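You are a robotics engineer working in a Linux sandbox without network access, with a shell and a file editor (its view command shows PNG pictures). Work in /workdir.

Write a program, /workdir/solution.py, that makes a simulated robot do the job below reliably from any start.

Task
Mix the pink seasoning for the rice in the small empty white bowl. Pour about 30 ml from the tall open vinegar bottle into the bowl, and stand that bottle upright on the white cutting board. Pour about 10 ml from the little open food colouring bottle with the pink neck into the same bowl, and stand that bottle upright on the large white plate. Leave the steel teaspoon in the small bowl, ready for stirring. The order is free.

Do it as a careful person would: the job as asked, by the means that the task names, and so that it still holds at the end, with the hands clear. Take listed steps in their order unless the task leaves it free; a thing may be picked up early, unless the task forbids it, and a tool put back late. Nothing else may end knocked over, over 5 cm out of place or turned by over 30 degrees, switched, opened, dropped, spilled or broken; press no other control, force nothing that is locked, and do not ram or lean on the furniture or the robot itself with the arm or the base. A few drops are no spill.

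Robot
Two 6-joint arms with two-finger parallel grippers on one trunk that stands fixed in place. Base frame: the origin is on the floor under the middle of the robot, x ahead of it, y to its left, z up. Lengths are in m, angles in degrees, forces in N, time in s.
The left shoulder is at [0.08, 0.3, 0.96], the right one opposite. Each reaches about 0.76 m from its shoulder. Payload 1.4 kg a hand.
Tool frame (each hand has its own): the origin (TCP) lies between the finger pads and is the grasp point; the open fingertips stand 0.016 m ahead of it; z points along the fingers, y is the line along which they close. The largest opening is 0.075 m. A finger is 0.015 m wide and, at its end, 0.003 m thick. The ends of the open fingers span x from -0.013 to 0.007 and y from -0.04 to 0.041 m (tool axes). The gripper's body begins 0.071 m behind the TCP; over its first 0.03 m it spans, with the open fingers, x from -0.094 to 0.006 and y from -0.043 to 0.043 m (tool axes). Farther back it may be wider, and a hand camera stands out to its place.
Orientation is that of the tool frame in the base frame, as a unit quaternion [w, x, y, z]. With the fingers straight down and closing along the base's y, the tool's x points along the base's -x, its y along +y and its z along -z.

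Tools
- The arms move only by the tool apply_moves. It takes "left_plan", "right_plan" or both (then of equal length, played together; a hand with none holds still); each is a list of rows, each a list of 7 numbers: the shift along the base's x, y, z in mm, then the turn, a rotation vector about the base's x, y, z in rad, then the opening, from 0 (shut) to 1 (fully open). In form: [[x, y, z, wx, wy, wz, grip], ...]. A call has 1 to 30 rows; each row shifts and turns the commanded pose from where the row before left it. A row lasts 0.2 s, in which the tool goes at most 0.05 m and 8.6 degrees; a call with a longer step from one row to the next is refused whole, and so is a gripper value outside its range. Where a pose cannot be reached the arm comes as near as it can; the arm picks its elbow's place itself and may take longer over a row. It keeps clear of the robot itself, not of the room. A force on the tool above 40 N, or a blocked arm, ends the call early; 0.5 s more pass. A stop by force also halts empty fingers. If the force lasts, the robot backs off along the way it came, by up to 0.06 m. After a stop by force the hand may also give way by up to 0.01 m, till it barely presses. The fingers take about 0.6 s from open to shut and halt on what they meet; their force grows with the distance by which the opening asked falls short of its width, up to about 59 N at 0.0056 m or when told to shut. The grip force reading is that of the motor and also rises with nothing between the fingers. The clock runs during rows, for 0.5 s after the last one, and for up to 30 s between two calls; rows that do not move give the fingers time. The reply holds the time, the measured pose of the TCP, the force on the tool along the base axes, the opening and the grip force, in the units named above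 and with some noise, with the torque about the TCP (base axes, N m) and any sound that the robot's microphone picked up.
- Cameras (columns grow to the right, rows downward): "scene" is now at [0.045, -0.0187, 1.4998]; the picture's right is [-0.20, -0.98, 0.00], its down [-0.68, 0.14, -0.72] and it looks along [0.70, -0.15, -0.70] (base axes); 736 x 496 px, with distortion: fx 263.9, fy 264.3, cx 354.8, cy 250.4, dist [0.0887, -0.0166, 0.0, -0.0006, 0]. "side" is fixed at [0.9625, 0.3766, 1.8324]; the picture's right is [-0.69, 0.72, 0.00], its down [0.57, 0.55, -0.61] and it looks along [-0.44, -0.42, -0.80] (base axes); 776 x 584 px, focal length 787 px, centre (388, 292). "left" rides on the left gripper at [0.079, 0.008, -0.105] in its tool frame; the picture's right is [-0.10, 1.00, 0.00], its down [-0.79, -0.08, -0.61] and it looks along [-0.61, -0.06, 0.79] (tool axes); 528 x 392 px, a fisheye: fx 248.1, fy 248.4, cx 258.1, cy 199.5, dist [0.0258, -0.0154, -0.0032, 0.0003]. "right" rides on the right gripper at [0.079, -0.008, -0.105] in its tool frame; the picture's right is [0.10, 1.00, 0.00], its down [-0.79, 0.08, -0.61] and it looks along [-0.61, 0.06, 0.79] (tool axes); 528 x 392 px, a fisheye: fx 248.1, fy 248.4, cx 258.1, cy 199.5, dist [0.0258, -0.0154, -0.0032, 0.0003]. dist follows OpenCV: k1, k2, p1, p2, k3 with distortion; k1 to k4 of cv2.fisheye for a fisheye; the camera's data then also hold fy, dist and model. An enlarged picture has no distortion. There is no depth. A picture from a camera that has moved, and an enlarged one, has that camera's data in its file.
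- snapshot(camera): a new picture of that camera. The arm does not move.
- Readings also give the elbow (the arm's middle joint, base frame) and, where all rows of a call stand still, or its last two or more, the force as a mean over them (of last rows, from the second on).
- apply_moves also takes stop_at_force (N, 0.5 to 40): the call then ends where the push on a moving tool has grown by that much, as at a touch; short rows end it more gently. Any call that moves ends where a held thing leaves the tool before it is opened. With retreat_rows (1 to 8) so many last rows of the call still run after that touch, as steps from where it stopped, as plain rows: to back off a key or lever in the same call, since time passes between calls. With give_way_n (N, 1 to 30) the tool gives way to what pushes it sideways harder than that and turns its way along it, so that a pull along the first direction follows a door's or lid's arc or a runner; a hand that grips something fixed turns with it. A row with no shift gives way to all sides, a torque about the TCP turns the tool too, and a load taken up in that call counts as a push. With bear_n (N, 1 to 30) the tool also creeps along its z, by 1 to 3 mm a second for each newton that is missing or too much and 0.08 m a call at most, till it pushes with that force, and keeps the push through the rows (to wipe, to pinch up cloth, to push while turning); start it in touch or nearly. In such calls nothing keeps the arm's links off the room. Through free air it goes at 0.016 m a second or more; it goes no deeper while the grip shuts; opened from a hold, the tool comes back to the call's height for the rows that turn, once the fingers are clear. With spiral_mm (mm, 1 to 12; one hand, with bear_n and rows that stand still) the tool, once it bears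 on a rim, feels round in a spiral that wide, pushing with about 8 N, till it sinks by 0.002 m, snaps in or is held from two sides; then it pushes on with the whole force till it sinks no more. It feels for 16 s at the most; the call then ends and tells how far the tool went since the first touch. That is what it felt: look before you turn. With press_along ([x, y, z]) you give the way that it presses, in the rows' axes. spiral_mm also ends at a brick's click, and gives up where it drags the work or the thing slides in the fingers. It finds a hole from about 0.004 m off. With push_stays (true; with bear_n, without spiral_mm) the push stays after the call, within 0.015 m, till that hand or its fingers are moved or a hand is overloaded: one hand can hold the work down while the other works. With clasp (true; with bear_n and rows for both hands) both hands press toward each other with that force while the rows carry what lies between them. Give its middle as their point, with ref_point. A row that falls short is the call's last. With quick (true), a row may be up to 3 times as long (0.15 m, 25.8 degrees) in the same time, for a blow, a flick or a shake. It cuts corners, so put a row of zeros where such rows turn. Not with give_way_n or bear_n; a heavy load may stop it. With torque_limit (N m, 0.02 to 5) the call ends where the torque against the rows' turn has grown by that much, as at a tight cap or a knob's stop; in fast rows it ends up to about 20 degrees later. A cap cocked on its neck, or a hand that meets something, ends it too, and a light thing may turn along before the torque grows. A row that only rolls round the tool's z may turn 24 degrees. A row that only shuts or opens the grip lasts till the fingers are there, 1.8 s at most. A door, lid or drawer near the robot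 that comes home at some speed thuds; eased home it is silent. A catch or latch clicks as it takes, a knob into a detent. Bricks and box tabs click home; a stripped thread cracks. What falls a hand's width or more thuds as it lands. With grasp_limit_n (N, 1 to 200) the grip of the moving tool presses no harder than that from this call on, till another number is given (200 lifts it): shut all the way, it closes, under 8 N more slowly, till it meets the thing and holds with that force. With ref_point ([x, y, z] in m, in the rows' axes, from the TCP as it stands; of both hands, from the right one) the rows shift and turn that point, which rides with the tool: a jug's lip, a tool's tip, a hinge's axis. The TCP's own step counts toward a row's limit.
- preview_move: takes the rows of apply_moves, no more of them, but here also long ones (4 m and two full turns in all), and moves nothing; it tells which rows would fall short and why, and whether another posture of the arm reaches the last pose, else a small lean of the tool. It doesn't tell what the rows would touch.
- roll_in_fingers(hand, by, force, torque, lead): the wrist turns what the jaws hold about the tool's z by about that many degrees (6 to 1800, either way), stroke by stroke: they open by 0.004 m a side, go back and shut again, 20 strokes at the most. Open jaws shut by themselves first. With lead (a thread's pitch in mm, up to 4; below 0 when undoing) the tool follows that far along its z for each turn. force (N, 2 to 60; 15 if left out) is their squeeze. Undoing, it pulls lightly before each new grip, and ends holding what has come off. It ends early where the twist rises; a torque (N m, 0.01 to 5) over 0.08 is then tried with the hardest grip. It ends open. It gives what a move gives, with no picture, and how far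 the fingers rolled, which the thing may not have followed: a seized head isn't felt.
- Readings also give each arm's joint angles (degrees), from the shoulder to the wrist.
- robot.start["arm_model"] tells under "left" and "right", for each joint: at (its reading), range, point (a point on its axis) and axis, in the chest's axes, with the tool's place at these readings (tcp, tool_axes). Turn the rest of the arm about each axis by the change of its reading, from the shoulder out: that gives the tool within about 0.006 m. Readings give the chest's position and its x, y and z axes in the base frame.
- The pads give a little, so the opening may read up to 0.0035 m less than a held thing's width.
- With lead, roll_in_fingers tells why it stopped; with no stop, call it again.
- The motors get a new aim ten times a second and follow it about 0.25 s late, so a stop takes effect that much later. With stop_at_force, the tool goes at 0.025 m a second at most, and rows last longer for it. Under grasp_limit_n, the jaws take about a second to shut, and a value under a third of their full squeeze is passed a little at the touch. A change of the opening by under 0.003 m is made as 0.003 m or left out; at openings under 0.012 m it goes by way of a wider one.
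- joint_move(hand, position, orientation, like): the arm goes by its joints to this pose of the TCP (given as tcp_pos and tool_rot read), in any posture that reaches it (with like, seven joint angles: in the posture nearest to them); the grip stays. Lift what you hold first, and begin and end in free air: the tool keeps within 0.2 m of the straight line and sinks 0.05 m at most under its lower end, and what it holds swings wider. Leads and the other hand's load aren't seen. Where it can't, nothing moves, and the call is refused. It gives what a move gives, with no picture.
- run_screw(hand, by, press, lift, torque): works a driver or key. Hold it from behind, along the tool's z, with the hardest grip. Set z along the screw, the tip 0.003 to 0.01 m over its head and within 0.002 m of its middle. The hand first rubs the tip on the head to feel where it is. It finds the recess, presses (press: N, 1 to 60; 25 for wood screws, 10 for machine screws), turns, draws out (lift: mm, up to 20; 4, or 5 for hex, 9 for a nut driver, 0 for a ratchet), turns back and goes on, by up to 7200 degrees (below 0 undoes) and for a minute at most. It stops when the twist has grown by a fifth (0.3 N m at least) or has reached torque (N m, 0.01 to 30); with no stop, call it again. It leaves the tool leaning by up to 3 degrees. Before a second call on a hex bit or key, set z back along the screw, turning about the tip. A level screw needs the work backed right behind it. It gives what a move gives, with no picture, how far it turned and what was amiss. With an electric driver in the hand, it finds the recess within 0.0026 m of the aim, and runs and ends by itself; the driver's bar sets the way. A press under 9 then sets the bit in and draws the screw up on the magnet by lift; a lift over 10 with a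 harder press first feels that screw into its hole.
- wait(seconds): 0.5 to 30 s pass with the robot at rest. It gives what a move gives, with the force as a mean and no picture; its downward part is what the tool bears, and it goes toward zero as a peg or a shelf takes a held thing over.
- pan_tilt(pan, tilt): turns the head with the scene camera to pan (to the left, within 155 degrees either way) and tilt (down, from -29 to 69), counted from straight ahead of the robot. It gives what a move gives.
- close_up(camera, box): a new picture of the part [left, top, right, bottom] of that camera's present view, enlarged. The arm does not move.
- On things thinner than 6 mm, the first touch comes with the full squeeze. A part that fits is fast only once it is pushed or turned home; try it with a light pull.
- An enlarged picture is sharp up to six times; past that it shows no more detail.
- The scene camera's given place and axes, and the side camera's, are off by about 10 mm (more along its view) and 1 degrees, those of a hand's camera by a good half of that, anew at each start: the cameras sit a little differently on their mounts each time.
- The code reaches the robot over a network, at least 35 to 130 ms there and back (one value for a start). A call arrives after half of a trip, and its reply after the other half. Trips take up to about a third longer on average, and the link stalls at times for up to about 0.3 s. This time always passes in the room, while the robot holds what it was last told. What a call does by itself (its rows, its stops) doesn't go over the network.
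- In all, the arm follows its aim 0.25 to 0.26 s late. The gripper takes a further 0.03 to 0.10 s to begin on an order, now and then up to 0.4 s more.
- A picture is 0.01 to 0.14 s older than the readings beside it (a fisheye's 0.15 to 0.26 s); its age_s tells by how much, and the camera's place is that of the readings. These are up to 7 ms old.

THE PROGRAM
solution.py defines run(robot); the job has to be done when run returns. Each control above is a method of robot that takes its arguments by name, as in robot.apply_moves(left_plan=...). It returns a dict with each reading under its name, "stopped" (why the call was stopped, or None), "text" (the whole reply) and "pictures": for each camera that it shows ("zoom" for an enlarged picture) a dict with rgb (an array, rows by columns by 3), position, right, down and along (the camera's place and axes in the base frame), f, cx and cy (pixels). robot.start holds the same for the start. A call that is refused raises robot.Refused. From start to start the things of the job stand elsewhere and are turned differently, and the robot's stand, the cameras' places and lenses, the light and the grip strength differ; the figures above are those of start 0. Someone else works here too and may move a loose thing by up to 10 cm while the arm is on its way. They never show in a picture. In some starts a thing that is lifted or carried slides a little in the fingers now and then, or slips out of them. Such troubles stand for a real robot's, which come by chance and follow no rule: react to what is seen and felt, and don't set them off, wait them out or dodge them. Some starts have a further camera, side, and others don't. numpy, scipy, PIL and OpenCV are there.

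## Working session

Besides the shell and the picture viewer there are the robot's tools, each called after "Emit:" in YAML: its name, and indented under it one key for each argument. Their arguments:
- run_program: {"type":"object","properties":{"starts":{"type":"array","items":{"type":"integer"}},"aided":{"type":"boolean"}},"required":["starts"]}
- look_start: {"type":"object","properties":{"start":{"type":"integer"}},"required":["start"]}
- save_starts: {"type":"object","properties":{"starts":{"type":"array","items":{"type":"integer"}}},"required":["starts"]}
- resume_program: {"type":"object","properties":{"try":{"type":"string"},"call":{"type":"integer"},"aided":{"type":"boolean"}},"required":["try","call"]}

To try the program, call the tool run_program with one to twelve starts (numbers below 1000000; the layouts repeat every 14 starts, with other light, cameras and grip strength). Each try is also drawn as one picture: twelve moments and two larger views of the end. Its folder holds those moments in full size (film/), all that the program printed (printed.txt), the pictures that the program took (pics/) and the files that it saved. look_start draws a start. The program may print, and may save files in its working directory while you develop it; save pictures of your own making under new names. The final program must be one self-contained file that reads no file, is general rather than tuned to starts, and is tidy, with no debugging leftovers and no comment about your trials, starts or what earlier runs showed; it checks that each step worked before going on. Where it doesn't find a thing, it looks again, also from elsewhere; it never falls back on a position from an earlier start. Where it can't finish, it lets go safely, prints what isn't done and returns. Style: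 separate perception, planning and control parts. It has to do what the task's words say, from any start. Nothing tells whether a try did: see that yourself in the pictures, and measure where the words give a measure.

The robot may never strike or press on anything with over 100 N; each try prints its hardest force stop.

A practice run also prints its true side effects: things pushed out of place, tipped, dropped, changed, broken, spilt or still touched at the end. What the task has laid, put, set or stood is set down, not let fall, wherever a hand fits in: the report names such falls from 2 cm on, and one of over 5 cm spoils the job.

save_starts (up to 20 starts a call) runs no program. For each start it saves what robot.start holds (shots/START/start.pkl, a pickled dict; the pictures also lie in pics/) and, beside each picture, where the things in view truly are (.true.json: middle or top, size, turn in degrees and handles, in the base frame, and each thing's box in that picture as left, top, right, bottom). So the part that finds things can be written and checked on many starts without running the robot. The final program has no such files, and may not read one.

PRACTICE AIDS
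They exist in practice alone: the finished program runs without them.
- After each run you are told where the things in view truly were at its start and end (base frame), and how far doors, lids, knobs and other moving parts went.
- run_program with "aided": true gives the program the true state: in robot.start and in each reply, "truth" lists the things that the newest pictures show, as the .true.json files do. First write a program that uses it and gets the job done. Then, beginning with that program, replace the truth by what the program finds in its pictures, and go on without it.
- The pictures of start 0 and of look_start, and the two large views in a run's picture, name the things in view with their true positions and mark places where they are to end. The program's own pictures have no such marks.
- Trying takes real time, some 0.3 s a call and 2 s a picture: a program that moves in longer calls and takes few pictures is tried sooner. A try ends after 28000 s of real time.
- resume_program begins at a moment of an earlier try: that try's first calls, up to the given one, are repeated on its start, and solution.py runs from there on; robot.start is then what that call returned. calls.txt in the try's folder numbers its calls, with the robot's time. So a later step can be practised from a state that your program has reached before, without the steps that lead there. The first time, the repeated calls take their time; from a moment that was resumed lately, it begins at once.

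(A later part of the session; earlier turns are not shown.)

```bash
cd /workdir; head -42 runs/009_start3/printed.txt | sed "s/'name': //; s/'size': [^]]*], //" | cut -c1-160
```

```text
right width 0.056 54.4 [-2.4, -1.4, 0.5] {'rice vinegar bottle', 'centre': [0.547, -0.332, 0.999], 'yaw': -12.0, 'tilt': 1, 'foot_top_z': [0.9, 1.099]}
loaded [ 0.5 -0.7  2.8 -0.3 -0.5 -0.3] {'rice vinegar bottle', 'centre': [0.547, -0.332, 0.999], 'yaw': -12.0, 'tilt': 1, 'foot_top_z': [0.9, 1.099]}
0.02 [ -1.2  -0.  -15.9  -0.2   2.1  -0.2] 0.056 [-0.2, 0.4, -9.3] [0.9, 1.102] 3
0.04 [ -0.1  -0.1 -13.7  -0.2   1.7  -0.2] 0.056 [-1.7, -0.7, -7.6] [0.921, 1.123] 3
0.1 [  1.6  -0.3 -14.5  -0.2   2.1  -0.2] 0.056 [1.9, -1.4, -8.2] [0.98, 1.182] 3
[0.1 1.2 5.3 0.5 0.8 0.5]
72.0 40.4 [-1.8  1.1 -6.5  0.1  0.5  0.1] 69 [-0.0058  0.0015 -0.0108] [-0.4, -0.8, -3.8]
73.0 46.8 [-1.7  1.8 -7.1  0.1  0.5 -0. ] 70 [-0.0058  0.0028 -0.0125] [-2.7, -1.4, -5.5]
74.0 53.1 [-1.4  2.1 -7.4  0.2  0.4  0.2] 71 [-0.0049  0.0031 -0.0122] [-2.7, -2.3, -5.9]
75.0 59.4 [-1.1  1.5 -7.5  0.1  0.4  0.1] 72 [-0.0049  0.0023 -0.0129] [-2.2, -1.8, -5.1]
76.0 65.7 [-1.2  1.6 -6.4  0.1  0.6  0.3] 73 [-0.005   0.0025 -0.0117] [0.0, -0.7, -4.2]
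77.0 72.1 [-1.4  1.8 -6.8  0.1  0.5 -0.1] 74 [-0.005   0.0027 -0.0124] [-3.1, -1.6, -5.0]
78.0 78.6 [-0.9  1.5 -7.2  0.1  0.5  0.1] 75 [-0.004   0.0019 -0.0131] [-1.0, 0.1, -4.2]
79.0 85.0 [-1.   1.3 -6.8  0.3  0.7  0.3] 76 [-0.004   0.002  -0.0129] [-3.2, -1.0, -4.7]
80.0 91.3 [-0.9  1.4 -6.6  0.1  0.6  0.2] 77 [-0.0041  0.0021 -0.0126] [-1.7, -1.4, -4.2]
81.0 97.8 [-0.7  0.8 -7.   0.3  0.6  0.1] 78 [-0.0041  0.0021 -0.0134] [-2.4, -1.0, -4.4]
82.0 104.1 [-0.7  1.5 -8.   0.2  0.7  0.4] 79 [-0.0041  0.0022 -0.0141] [-0.7, -0.6, -4.5]
83.0 110.4 [-0.8  0.8 -8.1  0.3  0.6  0.1] 80 [-0.0041  0.0012 -0.0138] [-3.0, -1.9, -4.4]
84.0 116.8 [ 0.4  1.3 -5.   0.1  0.5  0.3] 82 [-0.0031  0.0021 -0.0116] [0.5, -0.2, -3.1]
{'rice vinegar bottle', 'centre': [0.716, -0.083, 1.021], 'yaw': 10.0, 'tilt': 2, 'foot_top_z': [0.921, 1.122]} [12.3, 4.2, -3.3]
[ 0.5  0.5 16.2 -0.6  0.5 -0.2] [11.1, 3.2, -2.6] [0.92, 1.121] 2
[ 1.1  0.8 15.5 -0.5  0.1 -0.1] [10.0, 2.7, -2.3] [0.92, 1.12] 2
[ 0.7  1.  15.2 -0.3 -0.4 -0. ] [7.7, 2.7, -2.0] [0.92, 1.12] 1
[-0.1 -0.2  9.9 -0.5  0.1 -0.1] [11.5, 4.4, -1.3] [0.914, 1.114] 2
[-0.7  0.9  5.9 -0.5  0.1 -0.1] [6.1, 1.5, -1.9] [0.91, 1.111] 2
[ 0.5  0.6  5.8 -0.3 -0.5 -0. ] [5.8, 1.9, -2.7] [0.911, 1.11] 1
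unloaded [ 0.   0.4  3.9 -0.2 -0.3 -0.1] {'rice vinegar bottle', 'centre': [0.716, -0.083, 1.01], 'yaw': 10.0, 'tilt': 1, 'foot_top_z': [0.911, 1.11]}
open [-0.2  0.7  4.1 -0.2 -0.3 -0.1]
right width 0.0307 26.0 [-2.9, -2.2, 0.6] {'food colouring bottle', 'centre': [0.548, 0.037, 0.943], 'yaw': -8.0, 'tilt': 2, 'foot_top_z': [0.9, 0.987]}
loaded [-0.1  0.   1.5 -0.3  0.2  0. ] {'food colouring bottle', 'centre': [0.547, 0.038, 0.944], 'yaw': -8.0, 'tilt': 2, 'foot_top_z': [0.9, 0.988]}
0.02 [ -0.5  -0.2 -10.5  -0.7   0.8   0. ] 0.0307 [-0.3, 0.1, -2.9] [0.907, 0.995] 2
0.04 [  0.2  -0.2 -13.2  -0.8   1.    0.1] 0.0307 [-1.2, -1.8, -3.9] [0.925, 1.012] 2
0.1 [ 1.7 -0.6 -7.4 -0.7  0.7  0. ] 0.0304 [-1.1, -0.7, -4.1] [0.988, 1.075] 2
[-4.5 -0.   6.4  0.  -0.7  0.4]
78.0 180.2 [-1.1 -1.2 -0.4 -0.4 -0.4  0.1] 75 [ 0.0007 -0.0057 -0.0039] [-1.5, -0.6, -0.2]
79.5 186.7 [-1.3 -0.7 -0.2 -0.1 -0.3  0.2] 76 [ 0.0007 -0.0057 -0.003 ] [-1.3, 0.1, 1.0]
81.0 193.2 [-0.5 -0.7 -1.9 -0.3  0.1 -0. ] 78 [ 0.0017 -0.0057 -0.0052] [-0.2, -0.5, 0.6]
82.5 199.7 [-0.5 -0.6 -0.8 -0.1 -0.3 -0. ] 79 [ 0.0017 -0.0046 -0.0043] [-0.2, 0.0, -0.1]
84.0 206.1 [-0.6  0.  -0.5 -0.1 -0.3 -0.1] 81 [ 0.0017 -0.0046 -0.0035] [-1.0, 0.2, 0.9]
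85.5 212.6 [-0.7 -0.2  0.2 -0.3 -0.4  0.1] 82 [ 0.0016 -0.0045 -0.0026] [-1.0, 0.0, 0.6]
87.0 219.1 [-1.6 -0.7 -0.3 -0.3 -0.3  0.1] 84 [ 0.0006 -0.0054 -0.0037] [-0.1, 0.3, 1.1]
88.5 225.5 [-1.5  0.4 -0.4 -0.1 -0.3  0.2] 85 [ 0.0005 -0.0042 -0.0039] [-0.3, 0.7, 1.9]
```

```bash
cd /workdir; ls; ls runs; ls runs/009_start3 | head; ls runs/009_start3/pics | wc -l; cat dev/lib.py; cat dev/geo.py
```

```text
dev
pics
runs
shots
solution.py
start0
view
002_start2
003_start3
004_start3
005_start2
005_start3
006_start2
007_start3
008_start3
009_start3
calls.txt
film
film.png
log.pkl
pics
printed.txt
solution.py
198
import numpy as np, cv2, pickle, os, json
from scipy.spatial.transform import Rotation as Rot, Slerp
np.set_printoptions(precision=4,suppress=True,linewidth=170)
R0=np.array([[0,0,1.],[0,1,0],[-1,0,0]])
def rx(a): return Rot.from_rotvec([np.radians(a),0,0]).as_matrix()
def ry(a): return Rot.from_rotvec([0,np.radians(a),0]).as_matrix()
def rz(a): return Rot.from_rotvec([0,0,np.radians(a)]).as_matrix()
def rv(v): return Rot.from_rotvec(v).as_matrix()
def q2R(q): return Rot.from_quat([q[1],q[2],q[3],q[0]]).as_matrix()
def R2q(R): x=Rot.from_matrix(R).as_quat(); return [float(x[3]),float(x[0]),float(x[1]),float(x[2])]
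def logR(R): return Rot.from_matrix(R).as_rotvec()
def tool(az,pitch,roll=0): return rz(az)@ry(pitch)@rx(roll)@R0
L1,L2,A2,L3=0.264,np.hypot(.245,.06),np.arctan2(.06,.245),0.074
def base(h): return np.array([0.06,0.3 if h=='left' else -0.3,0.96])
def ik(h,p,R):
    """canonical angles: yaw,q2,q3,q4,j5,j6 (deg) or None"""
    W=p-0.1663*R[:,2]-0.044*R[:,0]-base(h)
    yaw=np.degrees(np.arctan2(W[1],W[0]))
    M=rz(-yaw)@R@R0.T
    pitch=np.arctan2(-M[2,0],M[0,0]); j5=np.arcsin(np.clip(M[1,0],-1,1)); j6=np.arctan2(-M[1,2],M[1,1])
    r=np.hypot(W[0],W[1])-0.02-L3*np.cos(pitch); z=W[2]+L3*np.sin(pitch)
    D=np.hypot(r,z); c=(D*D+L1*L1-L2*L2)/(2*D*L1)
    if abs(c)>1: return None
    e1=np.arctan2(z,r)+np.arccos(c)
    e2=np.arctan2(z-L1*np.sin(e1),r-L1*np.cos(e1))
    q2=np.pi/2-e1; s=A2-e2
    return np.r_[yaw,np.degrees([q2,s-q2+np.pi/2,pitch-s,j5,j6])]
def fk(h,q):
    Y=rz(q[0]); s=q[1]+q[2]-90; pitch=s+q[3]
    W=base(h)+Y@(np.array([0.02,0,0])+ry(q[1])@[0,0,L1]+ry(s)@[.245,0,.06]+ry(pitch)@[L3,0,0])
    R=Y@ry(pitch)@rz(q[4])@rx(q[5])@R0
    return W+0.1663*R[:,2]+0.044*R[:,0],R
def canon(h,j):
    s=-1 if h=='left' else 1
    return np.array([s*j[0],j[1],j[3],j[4],-s*(j[5]-90),s*j[6]])
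LO=np.array([-140,-88,2,-88,-88,-118]);HI=np.array([140,118,175,88,88,118])
def margin(q): return -99 if q is None else min((q-LO).min(),(HI-q).min())
class Cam:
    def __init__(s,p):
        s.rgb=p.get('rgb'); s.C=np.array(p['position'],float); R=np.array([p['right'],p['down'],p['along']],float)
        u,_,v=np.linalg.svd(R); s.R=u@v
        s.K=np.array([[p['f'],0,p['cx']],[0,p.get('fy',p['f']),p['cy']],[0,0,1.]])
        s.fish=p.get('model')=='fisheye'; s.d=np.array(p.get('dist',np.zeros(5)),float)
    def projc(s,v):
        v=np.asarray(v,float); sh=v.shape[:-1]; v=v.reshape(-1,3)
        if s.fish:
            r=np.hypot(v[:,0],v[:,1]); t=np.arctan2(r,v[:,2]); t2=t*t
            k=t*(1+t2*(s.d[0]+t2*(s.d[1]+t2*(s.d[2]+t2*s.d[3]))))/np.maximum(r,1e-9)
            u=np.c_[v[:,0]*k*s.K[0,0]+s.K[0,2],v[:,1]*k*s.K[1,1]+s.K[1,2]]
        else: u=cv2.projectPoints(v,np.zeros(3),np.zeros(3),s.K,s.d)[0]
        return u.reshape(*sh,2)
    def proj(s,X): return s.projc((np.asarray(X,float)-s.C)@s.R.T)
    def rayc(s,u):
        u=np.asarray(u,float); sh=u.shape[:-1]; u=u.reshape(-1,1,2)
        x=(cv2.fisheye.undistortPoints(u,s.K,s.d) if s.fish else cv2.undistortPointsIter(u,s.K,s.d,None,None,(3,50,1e-9))).reshape(-1,2)
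        d=np.c_[x,np.ones(len(x))]; d/=np.linalg.norm(d,axis=1)[:,None]
        return d.reshape(*sh,3)
    def ray(s,u): return s.rayc(u)@s.R
    def hit(s,u,z):
        d=s.ray(u); return s.C+d*((z-s.C[2])/d[...,2])[...,None]
def loadpic(f):
    p=json.load(open(f[:-4]+'.json')); p['rgb']=cv2.imread(f)[...,::-1].copy(); return Cam(p)
class Rig:
    def __init__(s,robot):
        s.robot=robot; s.r=robot.start; s.grip={h:(1.0 if s.r[h+'_width']>0.07 else 0.0) for h in('left','right')}
        s.aim={}; s.load={'left':0,'right':0}; s.com={'left':np.zeros(3),'right':np.zeros(3)}; s.T={}; s.log=[]; s.note(s.r); s.full={c:Cam(p) for c,p in s.r['pictures'].items() if c!='zoom'}
    def note(s,r):
        if 'left_tcp_pos' in r: s.r=r
        for t in r.get('truth',[]): s.T[t['name']+('_top' if 'top' in t else '')]=t
        return r
    def call(s,name,tag='',**k):
        r=s.note(getattr(s.robot,name)(**k))
        s.log.append(dict(name=name,tag=tag,args=k,state={a:b for a,b in s.r.items() if a not in('pictures','text','arm_model')},T=dict(s.T),pics=r['pictures'],text=r['text']))
        if r.get('stopped') or 'reach' in r['text']: print('!!',name,tag,r.get('stopped'),[l for l in r['text'].split('\n') if 'reach' in l])
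        return r
    def save(s): pickle.dump(s.log,open('log.pkl','wb'))
    def pose(s,h): return np.array(s.r[h+'_tcp_pos']),q2R(s.r[h+'_tool_rot'])
    def q(s,h): return canon(h,s.r[h+'_joint angles'])
    def aimed(s,h): return s.aim[h] if h in s.aim else s.pose(h)
    def lead(s,h,p,R,w):
        if not w: return p,R
        q=ik(h,p,R); off=s.com[h]
        f=lambda q:(lambda p,R:(p+R@off)[2])(*fk(h,q))
        tau=np.array([(f(q+np.eye(6)[i]*.01)-f(q-np.eye(6)[i]*.01))/np.radians(.02) for i in range(6)])*w
        return fk(h,q+np.degrees(tau/np.array([80,80,80,12,12,12])))
    def follow(s,h,poses,hold=0,load=None,**k):
        w0=s.load[h]; w1=w0 if load is None else load
        p,R=s.lead(h,*s.aimed(h),w0); rows=[]
        for i,pose in enumerate(poses):
            p1,R1=s.lead(h,*pose,w0+(w1-w0)*(i+1)/len(poses))
            rows.append([*((p1-p)*1000),*logR(R1@R.T),s.grip[h]]); p,R=p1,R1
        s.aim[h]=poses[-1]; s.load[h]=w1; rows+=[[0]*6+[s.grip[h]]]*hold
        rows=[[float(x) for x in r] for r in rows]
        for i in range(0,len(rows),30):
            r=s.call('apply_moves',**{h+'_plan':rows[i:i+30]},**k)
            if r['stopped']: s.aim.pop(h); s.load[h]=0; break
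        return r
    def settle(s,h,gain=.8):
        p1,R1=s.aimed(h); p,R=s.pose(h); s.aim[h]=(p1+(p-p1)*gain,rv(logR(R@R1.T)*gain)@R1)
        return s.line(h,p1,R1,dp=.01,da=2)
    def line(s,h,p1,R1,dp=0.03,da=5,**k):
        p,R=s.aimed(h); w=logR(R1@R.T); n=int(max(1,np.ceil(np.linalg.norm(p1-p)/dp),np.ceil(np.degrees(np.linalg.norm(w))/da)))
        return s.follow(h,[(p+(p1-p)*t,rv(w*t)@R) for t in np.arange(1,n+1)/n],**k)
    def jline(s,h,p1,R1,**k):
        q0=ik(h,*s.aimed(h)); q1=ik(h,p1,R1); assert margin(q1)>0,(q1,p1)
        n=1
        while True:
            P=[fk(h,q0+(q1-q0)*t) for t in np.arange(n+1)/n]
            if all(np.linalg.norm(a[0]-b[0])<0.04 and np.linalg.norm(logR(a[1]@b[1].T))<0.13 for a,b in zip(P,P[1:])): break
            n+=1
        return s.follow(h,P[1:],**k)
    def err(s,h,p1,R1):
        p,R=s.pose(h); return np.r_[(p-p1)*1000,np.degrees(logR(R@R1.T))].round(1)
    def setgrip(s,h,g,**k):
        s.grip[h]=g; return s.call('apply_moves',**{h+'_plan':[[0,0,0,0,0,0,g]]*2},**k)
    def snap(s,c,tag=''):
        r=s.call('snapshot',tag,camera=c); s.full[c]=Cam(r['pictures'][c]); return s.full[c]
    def zoom(s,c,X,rad,tag=''):
        p=s.full[c]; H,W=p.rgb.shape[:2]; u=p.proj(X); h=max(H/12,min(H/2,rad*p.K[0,0]/np.linalg.norm(np.array(X)-p.C))); w=h*W/H
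        u=np.clip(u,[w,h],[W-w,H-h])
        return Cam(s.call('close_up',tag,camera=c,box=[int(u[0]-w),int(u[1]-h),int(u[0]+w),int(u[1]+h)])['pictures']['zoom'])
from lib import *
def rotv(axis,deg):
    a=np.radians(np.asarray(deg,float)); c,s=np.cos(a),np.sin(a); i,j=(axis+1)%3,(axis+2)%3
    R=np.zeros(a.shape+(3,3)); R[...,axis,axis]=1; R[...,i,i]=c; R[...,j,j]=c; R[...,j,i]=s; R[...,i,j]=-s
    return R
def ikv(h,p,R):
    W=p-0.1663*R[...,2]-0.044*R[...,0]-base(h)
    yaw=np.degrees(np.arctan2(W[...,1],W[...,0]))
    M=rotv(2,-yaw)@R@R0.T
    pitch=np.arctan2(-M[...,2,0],M[...,0,0]); j5=np.arcsin(np.clip(M[...,1,0],-1,1)); j6=np.arctan2(-M[...,1,2],M[...,1,1])
    r=np.hypot(W[...,0],W[...,1])-0.02-L3*np.cos(pitch); z=W[...,2]+L3*np.sin(pitch)
    D=np.hypot(r,z); c=(D*D+L1*L1-L2*L2)/(2*D*L1)
    e1=np.arctan2(z,r)+np.arccos(np.clip(c,-1,1))
    e2=np.arctan2(z-L1*np.sin(e1),r-L1*np.cos(e1))
    q2=np.pi/2-e1; s=A2-e2
    q=np.stack([yaw,*np.degrees([q2,s-q2+np.pi/2,pitch-s,j5,j6])],-1)
    m=np.minimum(np.minimum(q-LO,HI-q).min(-1),(L1+L2-D)*1000)
    return q,m
def hand_spheres(w):
    S=[]
    for s in(1,-1):
        for x,z,r in[(0,.012,.005),(-.003,0,.008),(-.002,-.015,.008),(-.018,-.015,.008),(-.004,-.032,.011),(-.033,-.03,.008),(-.006,-.052,.015),(-.03,-.052,.013),(-.055,-.05,.011),(-.082,-.055,.009)]:
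            S.append([x,s*(w/2+r*.8),z,r])
    for x in(-.083,-.057,-.031,-.005):
        for y in(-.032,0,.032): S.append([x,y,-.074,.014])
    S.append([-.08,0,-.09,.018])
    for z in(-.1,-.125,-.15,-.175): S.append([-.044,0,z,.032])
    for x in(0,.02,.04,.06): S.append([x,0,-.12,.01])
    S.append([.087,0,-.116,.021])
    return np.array(S)
def spheres(h,p,R,q,w):
    S=hand_spheres(w); P=p[...,None,:]+S[:,:3]@np.swapaxes(R,-1,-2)
    W=p-0.1663*R[...,2]-0.044*R[...,0]
    M=rotv(2,q[...,0])@rotv(1,q[...,1]+q[...,2]-90+q[...,3])
    A=W[...,None,:]+np.array([[0,0,.05],[0,0,.068],[-.04,0,.01],[-.074,0,0]])@np.swapaxes(M,-1,-2)
    E=base(h)+(rotv(2,q[...,0])@(np.array([.02,0,0])+rotv(1,q[...,1])[...,2]*L1)[...,None])[...,0]
    F=A[...,3:,:]+(E[...,None,:]-A[...,3:,:])*np.linspace(.2,1,5)[:,None]
    return np.concatenate([P,A,F],-2),np.r_[S[:,3],.04,.04,.04,.045,[.042]*5]
def sdf_cone(P,c,z0,z1,r0,r1):
    d=np.hypot(P[...,0]-c[0],P[...,1]-c[1]); z=P[...,2]
    t=np.clip(((d-r0)*(r1-r0)+(z-z0)*(z1-z0))/((r1-r0)**2+(z1-z0)**2),0,1)
    side=np.hypot(d-r0-t*(r1-r0),z-z0-t*(z1-z0)); top=np.hypot(np.maximum(d-r1,0),z-z1)
    ins=(z<z1)&(d<r0+(r1-r0)*np.clip((z-z0)/(z1-z0),0,1))
    return np.minimum(side,top)*np.where(ins,-1,1)
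VIN=dict(H=.198,lip=.013,S=np.array([[0,0,z,r] for z,r in[(.02,.033),(.05,.031),(.08,.031),(.11,.031),(.13,.029),(.155,.022),(.175,.017),(.188,.016)]]))
COL=dict(H=.086,lip=.008,S=np.array([[0,0,z,r] for z,r in[(.01,.018),(.03,.017),(.05,.017),(.07,.012),(.08,.01)]]))
def grasp_in_bottle(hz,pit,depth):
    R=tool(0,pit); return np.array([depth,0,hz]),R
def pour_pose(B,gp,gR,lip,al,sg,th):
    RB=rotv(2,al)@rotv(1,th)@rotv(2,sg)
    lipv=(rotv(2,al)@rotv(1,th))@np.array([B['lip'],0,B['H']])
    o=lip-lipv
    return o,RB,o+RB@gp,RB@gR
```

```bash
cd /workdir; cat dev/ex.py; cat solution.py; cat dev/show.py dev/mont.py dev/summ.py; cat dev/k1.py
```

```text
from geo import *
def park(g,h):
    s=1 if h=='left' else -1
    g.jline(h,base(h)+rz(s*60)@[0.3,0,0.2],tool(s*60,30))
def begin(g):
    row=[0,0,30,0,0,0,1]
    r=g.call('apply_moves',left_plan=[row]*4,right_plan=[row]*4)
    for h in('left','right'): park(g,h)
    g.call('pan_tilt',pan=0,tilt=48); g.snap('scene','survey')
def pick(g,name,B,h,hz,pit,force,depth=0.006):
    gp,gR=grasp_in_bottle(hz,pit,depth)
    for k in range(3):
        c=np.array(g.T[name]['centre']); c[2]=.9; d=c-base(h); az=np.degrees(np.arctan2(d[1],d[0]))
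        p=c+rz(az)@gp; R=rz(az)@gR; back=-rz(az)[:,0]
        if k==0: g.jline(h,p+back*.13+[0,0,.1],R)
        g.line(h,p+back*.08,R); g.settle(h)
        g.snap(h,'pre'); g.zoom(h,c+[0,0,B['H']/2],B['H']*.5,'pre')
        if np.linalg.norm(c[:2]-g.T[name]['centre'][:2])>.005: print('moved',name,g.T[name]); continue
        g.line(h,p,R,dp=.015); g.settle(h); g.snap(h,'at')
        g.setgrip(h,0,grasp_limit_n=force); g.call('wait',seconds=.7); print(h,'width',g.r[h+'_width'],g.r[h+'_gripper_force'],g.r[h+'_force'],g.T[name])
        g.snap(h,'held'); ok=True; g.com[h]=gR.T@(np.array([0,0,B['H']*.4])-gp); g.follow(h,[(p,R)]*5,load=3.7 if B is VIN else .7); print('loaded',g.err(h,p,R),g.T[name])
        for dz in(.02,.04,.1):
            r=g.line(h,p+[0,0,dz],R,dp=.015); g.snap(h,'lifted'); print(dz,g.err(h,*g.aimed(h)),g.r[h+'_width'],g.r[h+'_force'],g.T[name]['foot_top_z'],g.T[name]['tilt'])
            if r['stopped'] or g.T[name]['foot_top_z'][0]<.9+dz-.04: ok=False; break
        if ok: return gp,gR
        g.follow(h,[g.aimed(h)]*4,load=0); g.setgrip(h,1); g.line(h,g.pose(h)[0]+back*.08,R); g.snap(h,'re')
    raise SystemExit
def to_pour(g,B,h,gp,gR,lip,al,sg,th0):
    P=[]
    for th in np.linspace(0,th0,int(th0/4)+1):
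        up=max(0,(1-th/th0))*(B['H']-.02)
        o,RB,p1,R1=pour_pose(B,gp,gR,lip+[0,0,up],al,sg,th); P.append((p1,R1))
    g.jline(h,*P[0]); g.settle(h); g.follow(h,P[1:]); print(g.err(h,*P[-1])); g.settle(h); return P
def put(g,name,B,h,gp,gR,goal):
    d=goal-base(h); az=np.degrees(np.arctan2(d[1],d[0])); p=goal+rz(az)@gp; R=rz(az)@gR; back=-rz(az)[:,0]
    g.jline(h,p+[0,0,.1],R); g.line(h,p+[0,0,.025],R); g.settle(h); g.snap(h,'above'); print(g.T[name],g.r[h+'_force'])
    n=0
    for i in range(20):
        g.line(h,g.aimed(h)[0]-[0,0,.004],R); print(g.err(h,p,R),g.r[h+'_force'],g.T[name]['foot_top_z'],g.T[name]['tilt'])
        n+=g.T[name]['foot_top_z'][0]<goal[2]+.001
        if n>1: break
    p1=g.pose(h)[0]; g.follow(h,[(p1,R)]*5,load=0); print('unloaded',g.err(h,p,R),g.T[name])
    g.setgrip(h,1); print('open',g.err(h,p,R)); g.aim.pop(h); g.line(h,p+back*.08+[0,0,.01],R,dp=.015); g.snap(h,'post'); g.zoom(h,goal+[0,0,B['H']/2],B['H']*.5,'post')
    g.line(h,p+back*.12+[0,0,.12],R); park(g,h)
import sys; sys.path.insert(0,'/workdir/dev')
from ex import *
def do(g,name,B,h,hz,pit,al,sg,th0,ths,goal,force,depth,up):
    g.zoom('scene',g.T[name]['centre'],B['H']*.6,'bottle0'); g.zoom('side',g.T[name]['centre'],B['H']*.6,'bottle0')
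    gp,gR=pick(g,name,B,h,hz,pit,force,depth)
    b=np.array(g.T['small rice bowl']['centre']); lip=np.r_[b[:2]-0.01*rz(al)[:2,0],.961+up]
    P=to_pour(g,B,h,gp,gR,lip,al,sg,th0)
    for th in ths:
        o,RB,p1,R1=pour_pose(B,gp,gR,lip,al,sg,th); g.line(h,p1,R1)
        for w in(1,3):
            g.call('wait',seconds=w)
            g.zoom('scene' if B is VIN else 'side',b+[0,0,.03],.08,f'pour{th}')
        if B is COL: g.snap(h,f'pour{th}')
        print(th,g.r['time'],g.err(h,p1,R1),g.T[name]['tilt'],np.array(g.T[name]['centre'])-(o+RB@[0,0,B['H']/2]),g.r[h+'_force'])
    g.zoom('scene',b+[0,0,.03],.08,'end'); g.snap(h,'end')
    g.line(h,*P[-1]); g.follow(h,P[::-1]); g.snap(h,'after')
    put(g,name,B,h,gp,gR,goal)
    g.zoom('scene',b,.07,'bowl'); g.zoom('side',b,.07,'bowl')
    g.zoom('scene',g.T[name]['centre'],B['H']*.6,'bottle1'); g.zoom('side',g.T[name]['centre'],B['H']*.6,'bottle1')
def run(robot):
    g=Rig(robot)
    try:
        begin(g)
        do(g,'rice vinegar bottle',VIN,'right',.095,12,100,-45,68,np.arange(72,85,1.),np.array(g.T['board_top']['top'])+[-.05,-.06,0],200,.006,.045)
        do(g,'food colouring bottle',COL,'right',.044,33,-65,40,74,np.arange(78,92,1.5),np.array([.5,.06,.9]),30,-.003,.05)
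    finally: g.save()
import sys,re
from lib import *
from mont import mont
def show(run,pat,cols,scale=1,cam=None,kind=None,out='../view/a.png',sl=slice(None)):
    L=pickle.load(open(f'../runs/{run}/log.pkl','rb')); ims=[];lab=[]
    for i,e in enumerate(L):
        if e['pics'] and re.search(pat,e['tag']+'|'+e['name'][0]+'|'+e['args'].get('camera','')):
            ims.append(list(e['pics'].values())[0]['rgb']); lab.append(f"{i} {e['tag']} {e['args'].get('camera')} t={e['state']['time']}")
    mont(ims[sl],out,cols,scale,lab[sl]); print(len(ims))
if __name__=='__main__':
    show(sys.argv[1],sys.argv[2],int(sys.argv[3]),float(sys.argv[4]),out='../view/'+(sys.argv[5] if len(sys.argv)>5 else 'a')+'.png',sl=eval('np.s_['+sys.argv[6]+']') if len(sys.argv)>6 else slice(None))
import sys
from PIL import Image, ImageDraw
def mont(files, out, cols=2, scale=1.0, labels=None):
    ims=[Image.open(f).convert('RGB') if isinstance(f,str) else Image.fromarray(f) for f in files]
    if scale!=1: ims=[i.resize((int(i.width*scale),int(i.height*scale)),Image.LANCZOS) for i in ims]
    w=max(i.width for i in ims); h=max(i.height for i in ims)
    rows=(len(ims)+cols-1)//cols
    M=Image.new('RGB',(w*cols,h*rows))
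    for k,i in enumerate(ims):
        M.paste(i,((k%cols)*w,(k//cols)*h))
        t=labels[k] if labels else (files[k][-28:] if isinstance(files[k],str) else str(k))
        ImageDraw.Draw(M).text(((k%cols)*w+3,(k//cols)*h+3),t,fill=(255,0,0))
    M.save(out)
if __name__=='__main__':
    mont(sys.argv[4:],sys.argv[1],int(sys.argv[2]),float(sys.argv[3]))
import pickle, json, numpy as np, sys, os, glob
from PIL import Image
for s in sorted(int(x) for x in os.listdir('shots')):
    d=pickle.load(open(f'shots/{s}/start.pkl','rb'))
    th={}
    for f in glob.glob(f'shots/{s}/pics/*.true.json'):
        for t in json.load(open(f))['things']:
            th[t['name']+('_top' if 'top' in t else '')]=t
    print(s, list(d['pictures']), d['head pan, tilt'], d['chest position'], d['left_tcp_pos'], d['right_tcp_pos'], np.round(d['pictures']['scene']['position'],3), d['pictures']['scene']['f'], d['pictures']['scene']['rgb'].shape)
    for k,t in th.items():
        if 'moves' in t: continue
        print('    ',k,t.get('centre',t.get('top')),t['size'],t['yaw'])
from lib import *
import glob
def truth(s):
    th={}
    for f in glob.glob(f'/workdir/shots/{s}/pics/*.true.json'):
        for t in json.load(open(f))['things']: th[t['name']+('_top' if 'top' in t else '')]=t
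    return th
if __name__=='__main__':
  for s in (0,6):
    d=pickle.load(open(f'/workdir/shots/{s}/start.pkl','rb'))
    for h in ('left','right'):
        print(ik(h,np.array(d[h+'_tcp_pos']),q2R(d[h+'_tool_rot'])),canon(h,d[h+'_joint angles']),fk(h,canon(h,d[h+'_joint angles']))[0],d[h+'_tcp_pos'])
  for s in range(14):
    T=truth(s)
    for name,h,hz,pit in(('rice vinegar bottle','right',0.10,15),('food colouring bottle','left',0.04,45)):
        c=np.array(T[name]['centre']);c[2]=0.9+hz
        out=[]
        for az in range(-90,91,15):
            R=tool(az,pit); m=min(margin(ik(h,c,R)),margin(ik(h,c-0.09*rz(az)[:,0],R)))
            out.append(f'{m:4.0f}')
        print(s,name[:4],c,' '.join(out))
```

```bash
cd /workdir/dev; cat ../runs/009_start3/printed.txt | cut -c1-220 | head -90; python3 show.py 009_start3 'pour.*\|c\|scene' 7 0.3 a; python3 show.py 009_start3 'bowl|bottle' 4 0.5 b
```

```text
right width 0.056 54.4 [-2.4, -1.4, 0.5] {'name': 'rice vinegar bottle', 'centre': [0.547, -0.332, 0.999], 'size': [0.058, 0.058, 0.198], 'yaw': -12.0, 'tilt': 1, 'foot_top_z': [0.9, 1.099]}
loaded [ 0.5 -0.7  2.8 -0.3 -0.5 -0.3] {'name': 'rice vinegar bottle', 'centre': [0.547, -0.332, 0.999], 'size': [0.058, 0.058, 0.198], 'yaw': -12.0, 'tilt': 1, 'foot_top_z': [0.9, 1.099]}
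0.02 [ -1.2  -0.  -15.9  -0.2   2.1  -0.2] 0.056 [-0.2, 0.4, -9.3] [0.9, 1.102] 3
0.04 [ -0.1  -0.1 -13.7  -0.2   1.7  -0.2] 0.056 [-1.7, -0.7, -7.6] [0.921, 1.123] 3
0.1 [  1.6  -0.3 -14.5  -0.2   2.1  -0.2] 0.056 [1.9, -1.4, -8.2] [0.98, 1.182] 3
[0.1 1.2 5.3 0.5 0.8 0.5]
72.0 40.4 [-1.8  1.1 -6.5  0.1  0.5  0.1] 69 [-0.0058  0.0015 -0.0108] [-0.4, -0.8, -3.8]
73.0 46.8 [-1.7  1.8 -7.1  0.1  0.5 -0. ] 70 [-0.0058  0.0028 -0.0125] [-2.7, -1.4, -5.5]
74.0 53.1 [-1.4  2.1 -7.4  0.2  0.4  0.2] 71 [-0.0049  0.0031 -0.0122] [-2.7, -2.3, -5.9]
75.0 59.4 [-1.1  1.5 -7.5  0.1  0.4  0.1] 72 [-0.0049  0.0023 -0.0129] [-2.2, -1.8, -5.1]
76.0 65.7 [-1.2  1.6 -6.4  0.1  0.6  0.3] 73 [-0.005   0.0025 -0.0117] [0.0, -0.7, -4.2]
77.0 72.1 [-1.4  1.8 -6.8  0.1  0.5 -0.1] 74 [-0.005   0.0027 -0.0124] [-3.1, -1.6, -5.0]
78.0 78.6 [-0.9  1.5 -7.2  0.1  0.5  0.1] 75 [-0.004   0.0019 -0.0131] [-1.0, 0.1, -4.2]
79.0 85.0 [-1.   1.3 -6.8  0.3  0.7  0.3] 76 [-0.004   0.002  -0.0129] [-3.2, -1.0, -4.7]
80.0 91.3 [-0.9  1.4 -6.6  0.1  0.6  0.2] 77 [-0.0041  0.0021 -0.0126] [-1.7, -1.4, -4.2]
81.0 97.8 [-0.7  0.8 -7.   0.3  0.6  0.1] 78 [-0.0041  0.0021 -0.0134] [-2.4, -1.0, -4.4]
82.0 104.1 [-0.7  1.5 -8.   0.2  0.7  0.4] 79 [-0.0041  0.0022 -0.0141] [-0.7, -0.6, -4.5]
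83.0 110.4 [-0.8  0.8 -8.1  0.3  0.6  0.1] 80 [-0.0041  0.0012 -0.0138] [-3.0, -1.9, -4.4]
84.0 116.8 [ 0.4  1.3 -5.   0.1  0.5  0.3] 82 [-0.0031  0.0021 -0.0116] [0.5, -0.2, -3.1]
{'name': 'rice vinegar bottle', 'centre': [0.716, -0.083, 1.021], 'size': [0.058, 0.058, 0.198], 'yaw': 10.0, 'tilt': 2, 'foot_top_z': [0.921, 1.122]} [12.3, 4.2, -3.3]
[ 0.5  0.5 16.2 -0.6  0.5 -0.2] [11.1, 3.2, -2.6] [0.92, 1.121] 2
[ 1.1  0.8 15.5 -0.5  0.1 -0.1] [10.0, 2.7, -2.3] [0.92, 1.12] 2
[ 0.7  1.  15.2 -0.3 -0.4 -0. ] [7.7, 2.7, -2.0] [0.92, 1.12] 1
[-0.1 -0.2  9.9 -0.5  0.1 -0.1] [11.5, 4.4, -1.3] [0.914, 1.114] 2
[-0.7  0.9  5.9 -0.5  0.1 -0.1] [6.1, 1.5, -1.9] [0.91, 1.111] 2
[ 0.5  0.6  5.8 -0.3 -0.5 -0. ] [5.8, 1.9, -2.7] [0.911, 1.11] 1
unloaded [ 0.   0.4  3.9 -0.2 -0.3 -0.1] {'name': 'rice vinegar bottle', 'centre': [0.716, -0.083, 1.01], 'size': [0.058, 0.058, 0.198], 'yaw': 10.0, 'tilt': 1, 'foot_top_z': [0.911, 1.11]}
open [-0.2  0.7  4.1 -0.2 -0.3 -0.1]
right width 0.0307 26.0 [-2.9, -2.2, 0.6] {'name': 'food colouring bottle', 'centre': [0.548, 0.037, 0.943], 'size': [0.032, 0.032, 0.086], 'yaw': -8.0, 'tilt': 2, 'foot_top_z': [0.9, 0.987]}
loaded [-0.1  0.   1.5 -0.3  0.2  0. ] {'name': 'food colouring bottle', 'centre': [0.547, 0.038, 0.944], 'size': [0.032, 0.032, 0.086], 'yaw': -8.0, 'tilt': 2, 'foot_top_z': [0.9, 0.988]}
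0.02 [ -0.5  -0.2 -10.5  -0.7   0.8   0. ] 0.0307 [-0.3, 0.1, -2.9] [0.907, 0.995] 2
0.04 [  0.2  -0.2 -13.2  -0.8   1.    0.1] 0.0307 [-1.2, -1.8, -3.9] [0.925, 1.012] 2
0.1 [ 1.7 -0.6 -7.4 -0.7  0.7  0. ] 0.0304 [-1.1, -0.7, -4.1] [0.988, 1.075] 2
[-4.5 -0.   6.4  0.  -0.7  0.4]
78.0 180.2 [-1.1 -1.2 -0.4 -0.4 -0.4  0.1] 75 [ 0.0007 -0.0057 -0.0039] [-1.5, -0.6, -0.2]
79.5 186.7 [-1.3 -0.7 -0.2 -0.1 -0.3  0.2] 76 [ 0.0007 -0.0057 -0.003 ] [-1.3, 0.1, 1.0]
81.0 193.2 [-0.5 -0.7 -1.9 -0.3  0.1 -0. ] 78 [ 0.0017 -0.0057 -0.0052] [-0.2, -0.5, 0.6]
82.5 199.7 [-0.5 -0.6 -0.8 -0.1 -0.3 -0. ] 79 [ 0.0017 -0.0046 -0.0043] [-0.2, 0.0, -0.1]
84.0 206.1 [-0.6  0.  -0.5 -0.1 -0.3 -0.1] 81 [ 0.0017 -0.0046 -0.0035] [-1.0, 0.2, 0.9]
85.5 212.6 [-0.7 -0.2  0.2 -0.3 -0.4  0.1] 82 [ 0.0016 -0.0045 -0.0026] [-1.0, 0.0, 0.6]
87.0 219.1 [-1.6 -0.7 -0.3 -0.3 -0.3  0.1] 84 [ 0.0006 -0.0054 -0.0037] [-0.1, 0.3, 1.1]
88.5 225.5 [-1.5  0.4 -0.4 -0.1 -0.3  0.2] 85 [ 0.0005 -0.0042 -0.0039] [-0.3, 0.7, 1.9]
90.0 232.0 [-1.6 -0.  -0.6 -0.3 -0.4  0.3] 87 [ 0.0004 -0.004  -0.004 ] [-1.1, 0.1, 1.5]
91.5 238.4 [-1.5 -0.1  0.  -0.4 -0.4  0.2] 88 [ 0.0013 -0.0048 -0.0031] [-0.4, 0.1, 1.3]
{'name': 'food colouring bottle', 'centre': [0.499, 0.058, 0.962], 'size': [0.032, 0.032, 0.086], 'yaw': -6.0, 'tilt': 5, 'foot_top_z': [0.917, 1.006]} [-4.4, -1.5, -0.8]
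[ 0.5  0.7 22.3  0.2 -0.3 -0. ] [-0.7, 0.6, 2.0] [0.915, 1.005] 5
[ 0.2  0.4 17.4  0.2 -0.3 -0. ] [0.6, 1.6, 1.5] [0.91, 1.0] 5
[ 0.  -0.3 13.1  0.1 -0.2 -0. ] [-0.7, 1.6, 2.6] [0.906, 0.995] 5
[ 0.7  0.2  9.1  0.1 -0.2 -0. ] [-0.3, -0.9, 0.4] [0.902, 0.991] 5
[ 0.2  0.2  6.   0.1 -0.2 -0. ] [-0.4, 0.6, 1.4] [0.899, 0.989] 5
[ 1.9  0.9  5.9  0.5 -0.6  0.1] [-0.1, 1.1, 2.1] [0.899, 0.989] 5
unloaded [ 2.2  1.3  5.7  0.4 -0.5  0.2] {'name': 'food colouring bottle', 'centre': [0.503, 0.058, 0.944], 'size': [0.032, 0.032, 0.086], 'yaw': -6.0, 'tilt': 5, 'foot_top_z': [0.899, 0.989]}
open [ 2.3  1.5  6.5  0.6 -0.6  0.3]
26
12
```

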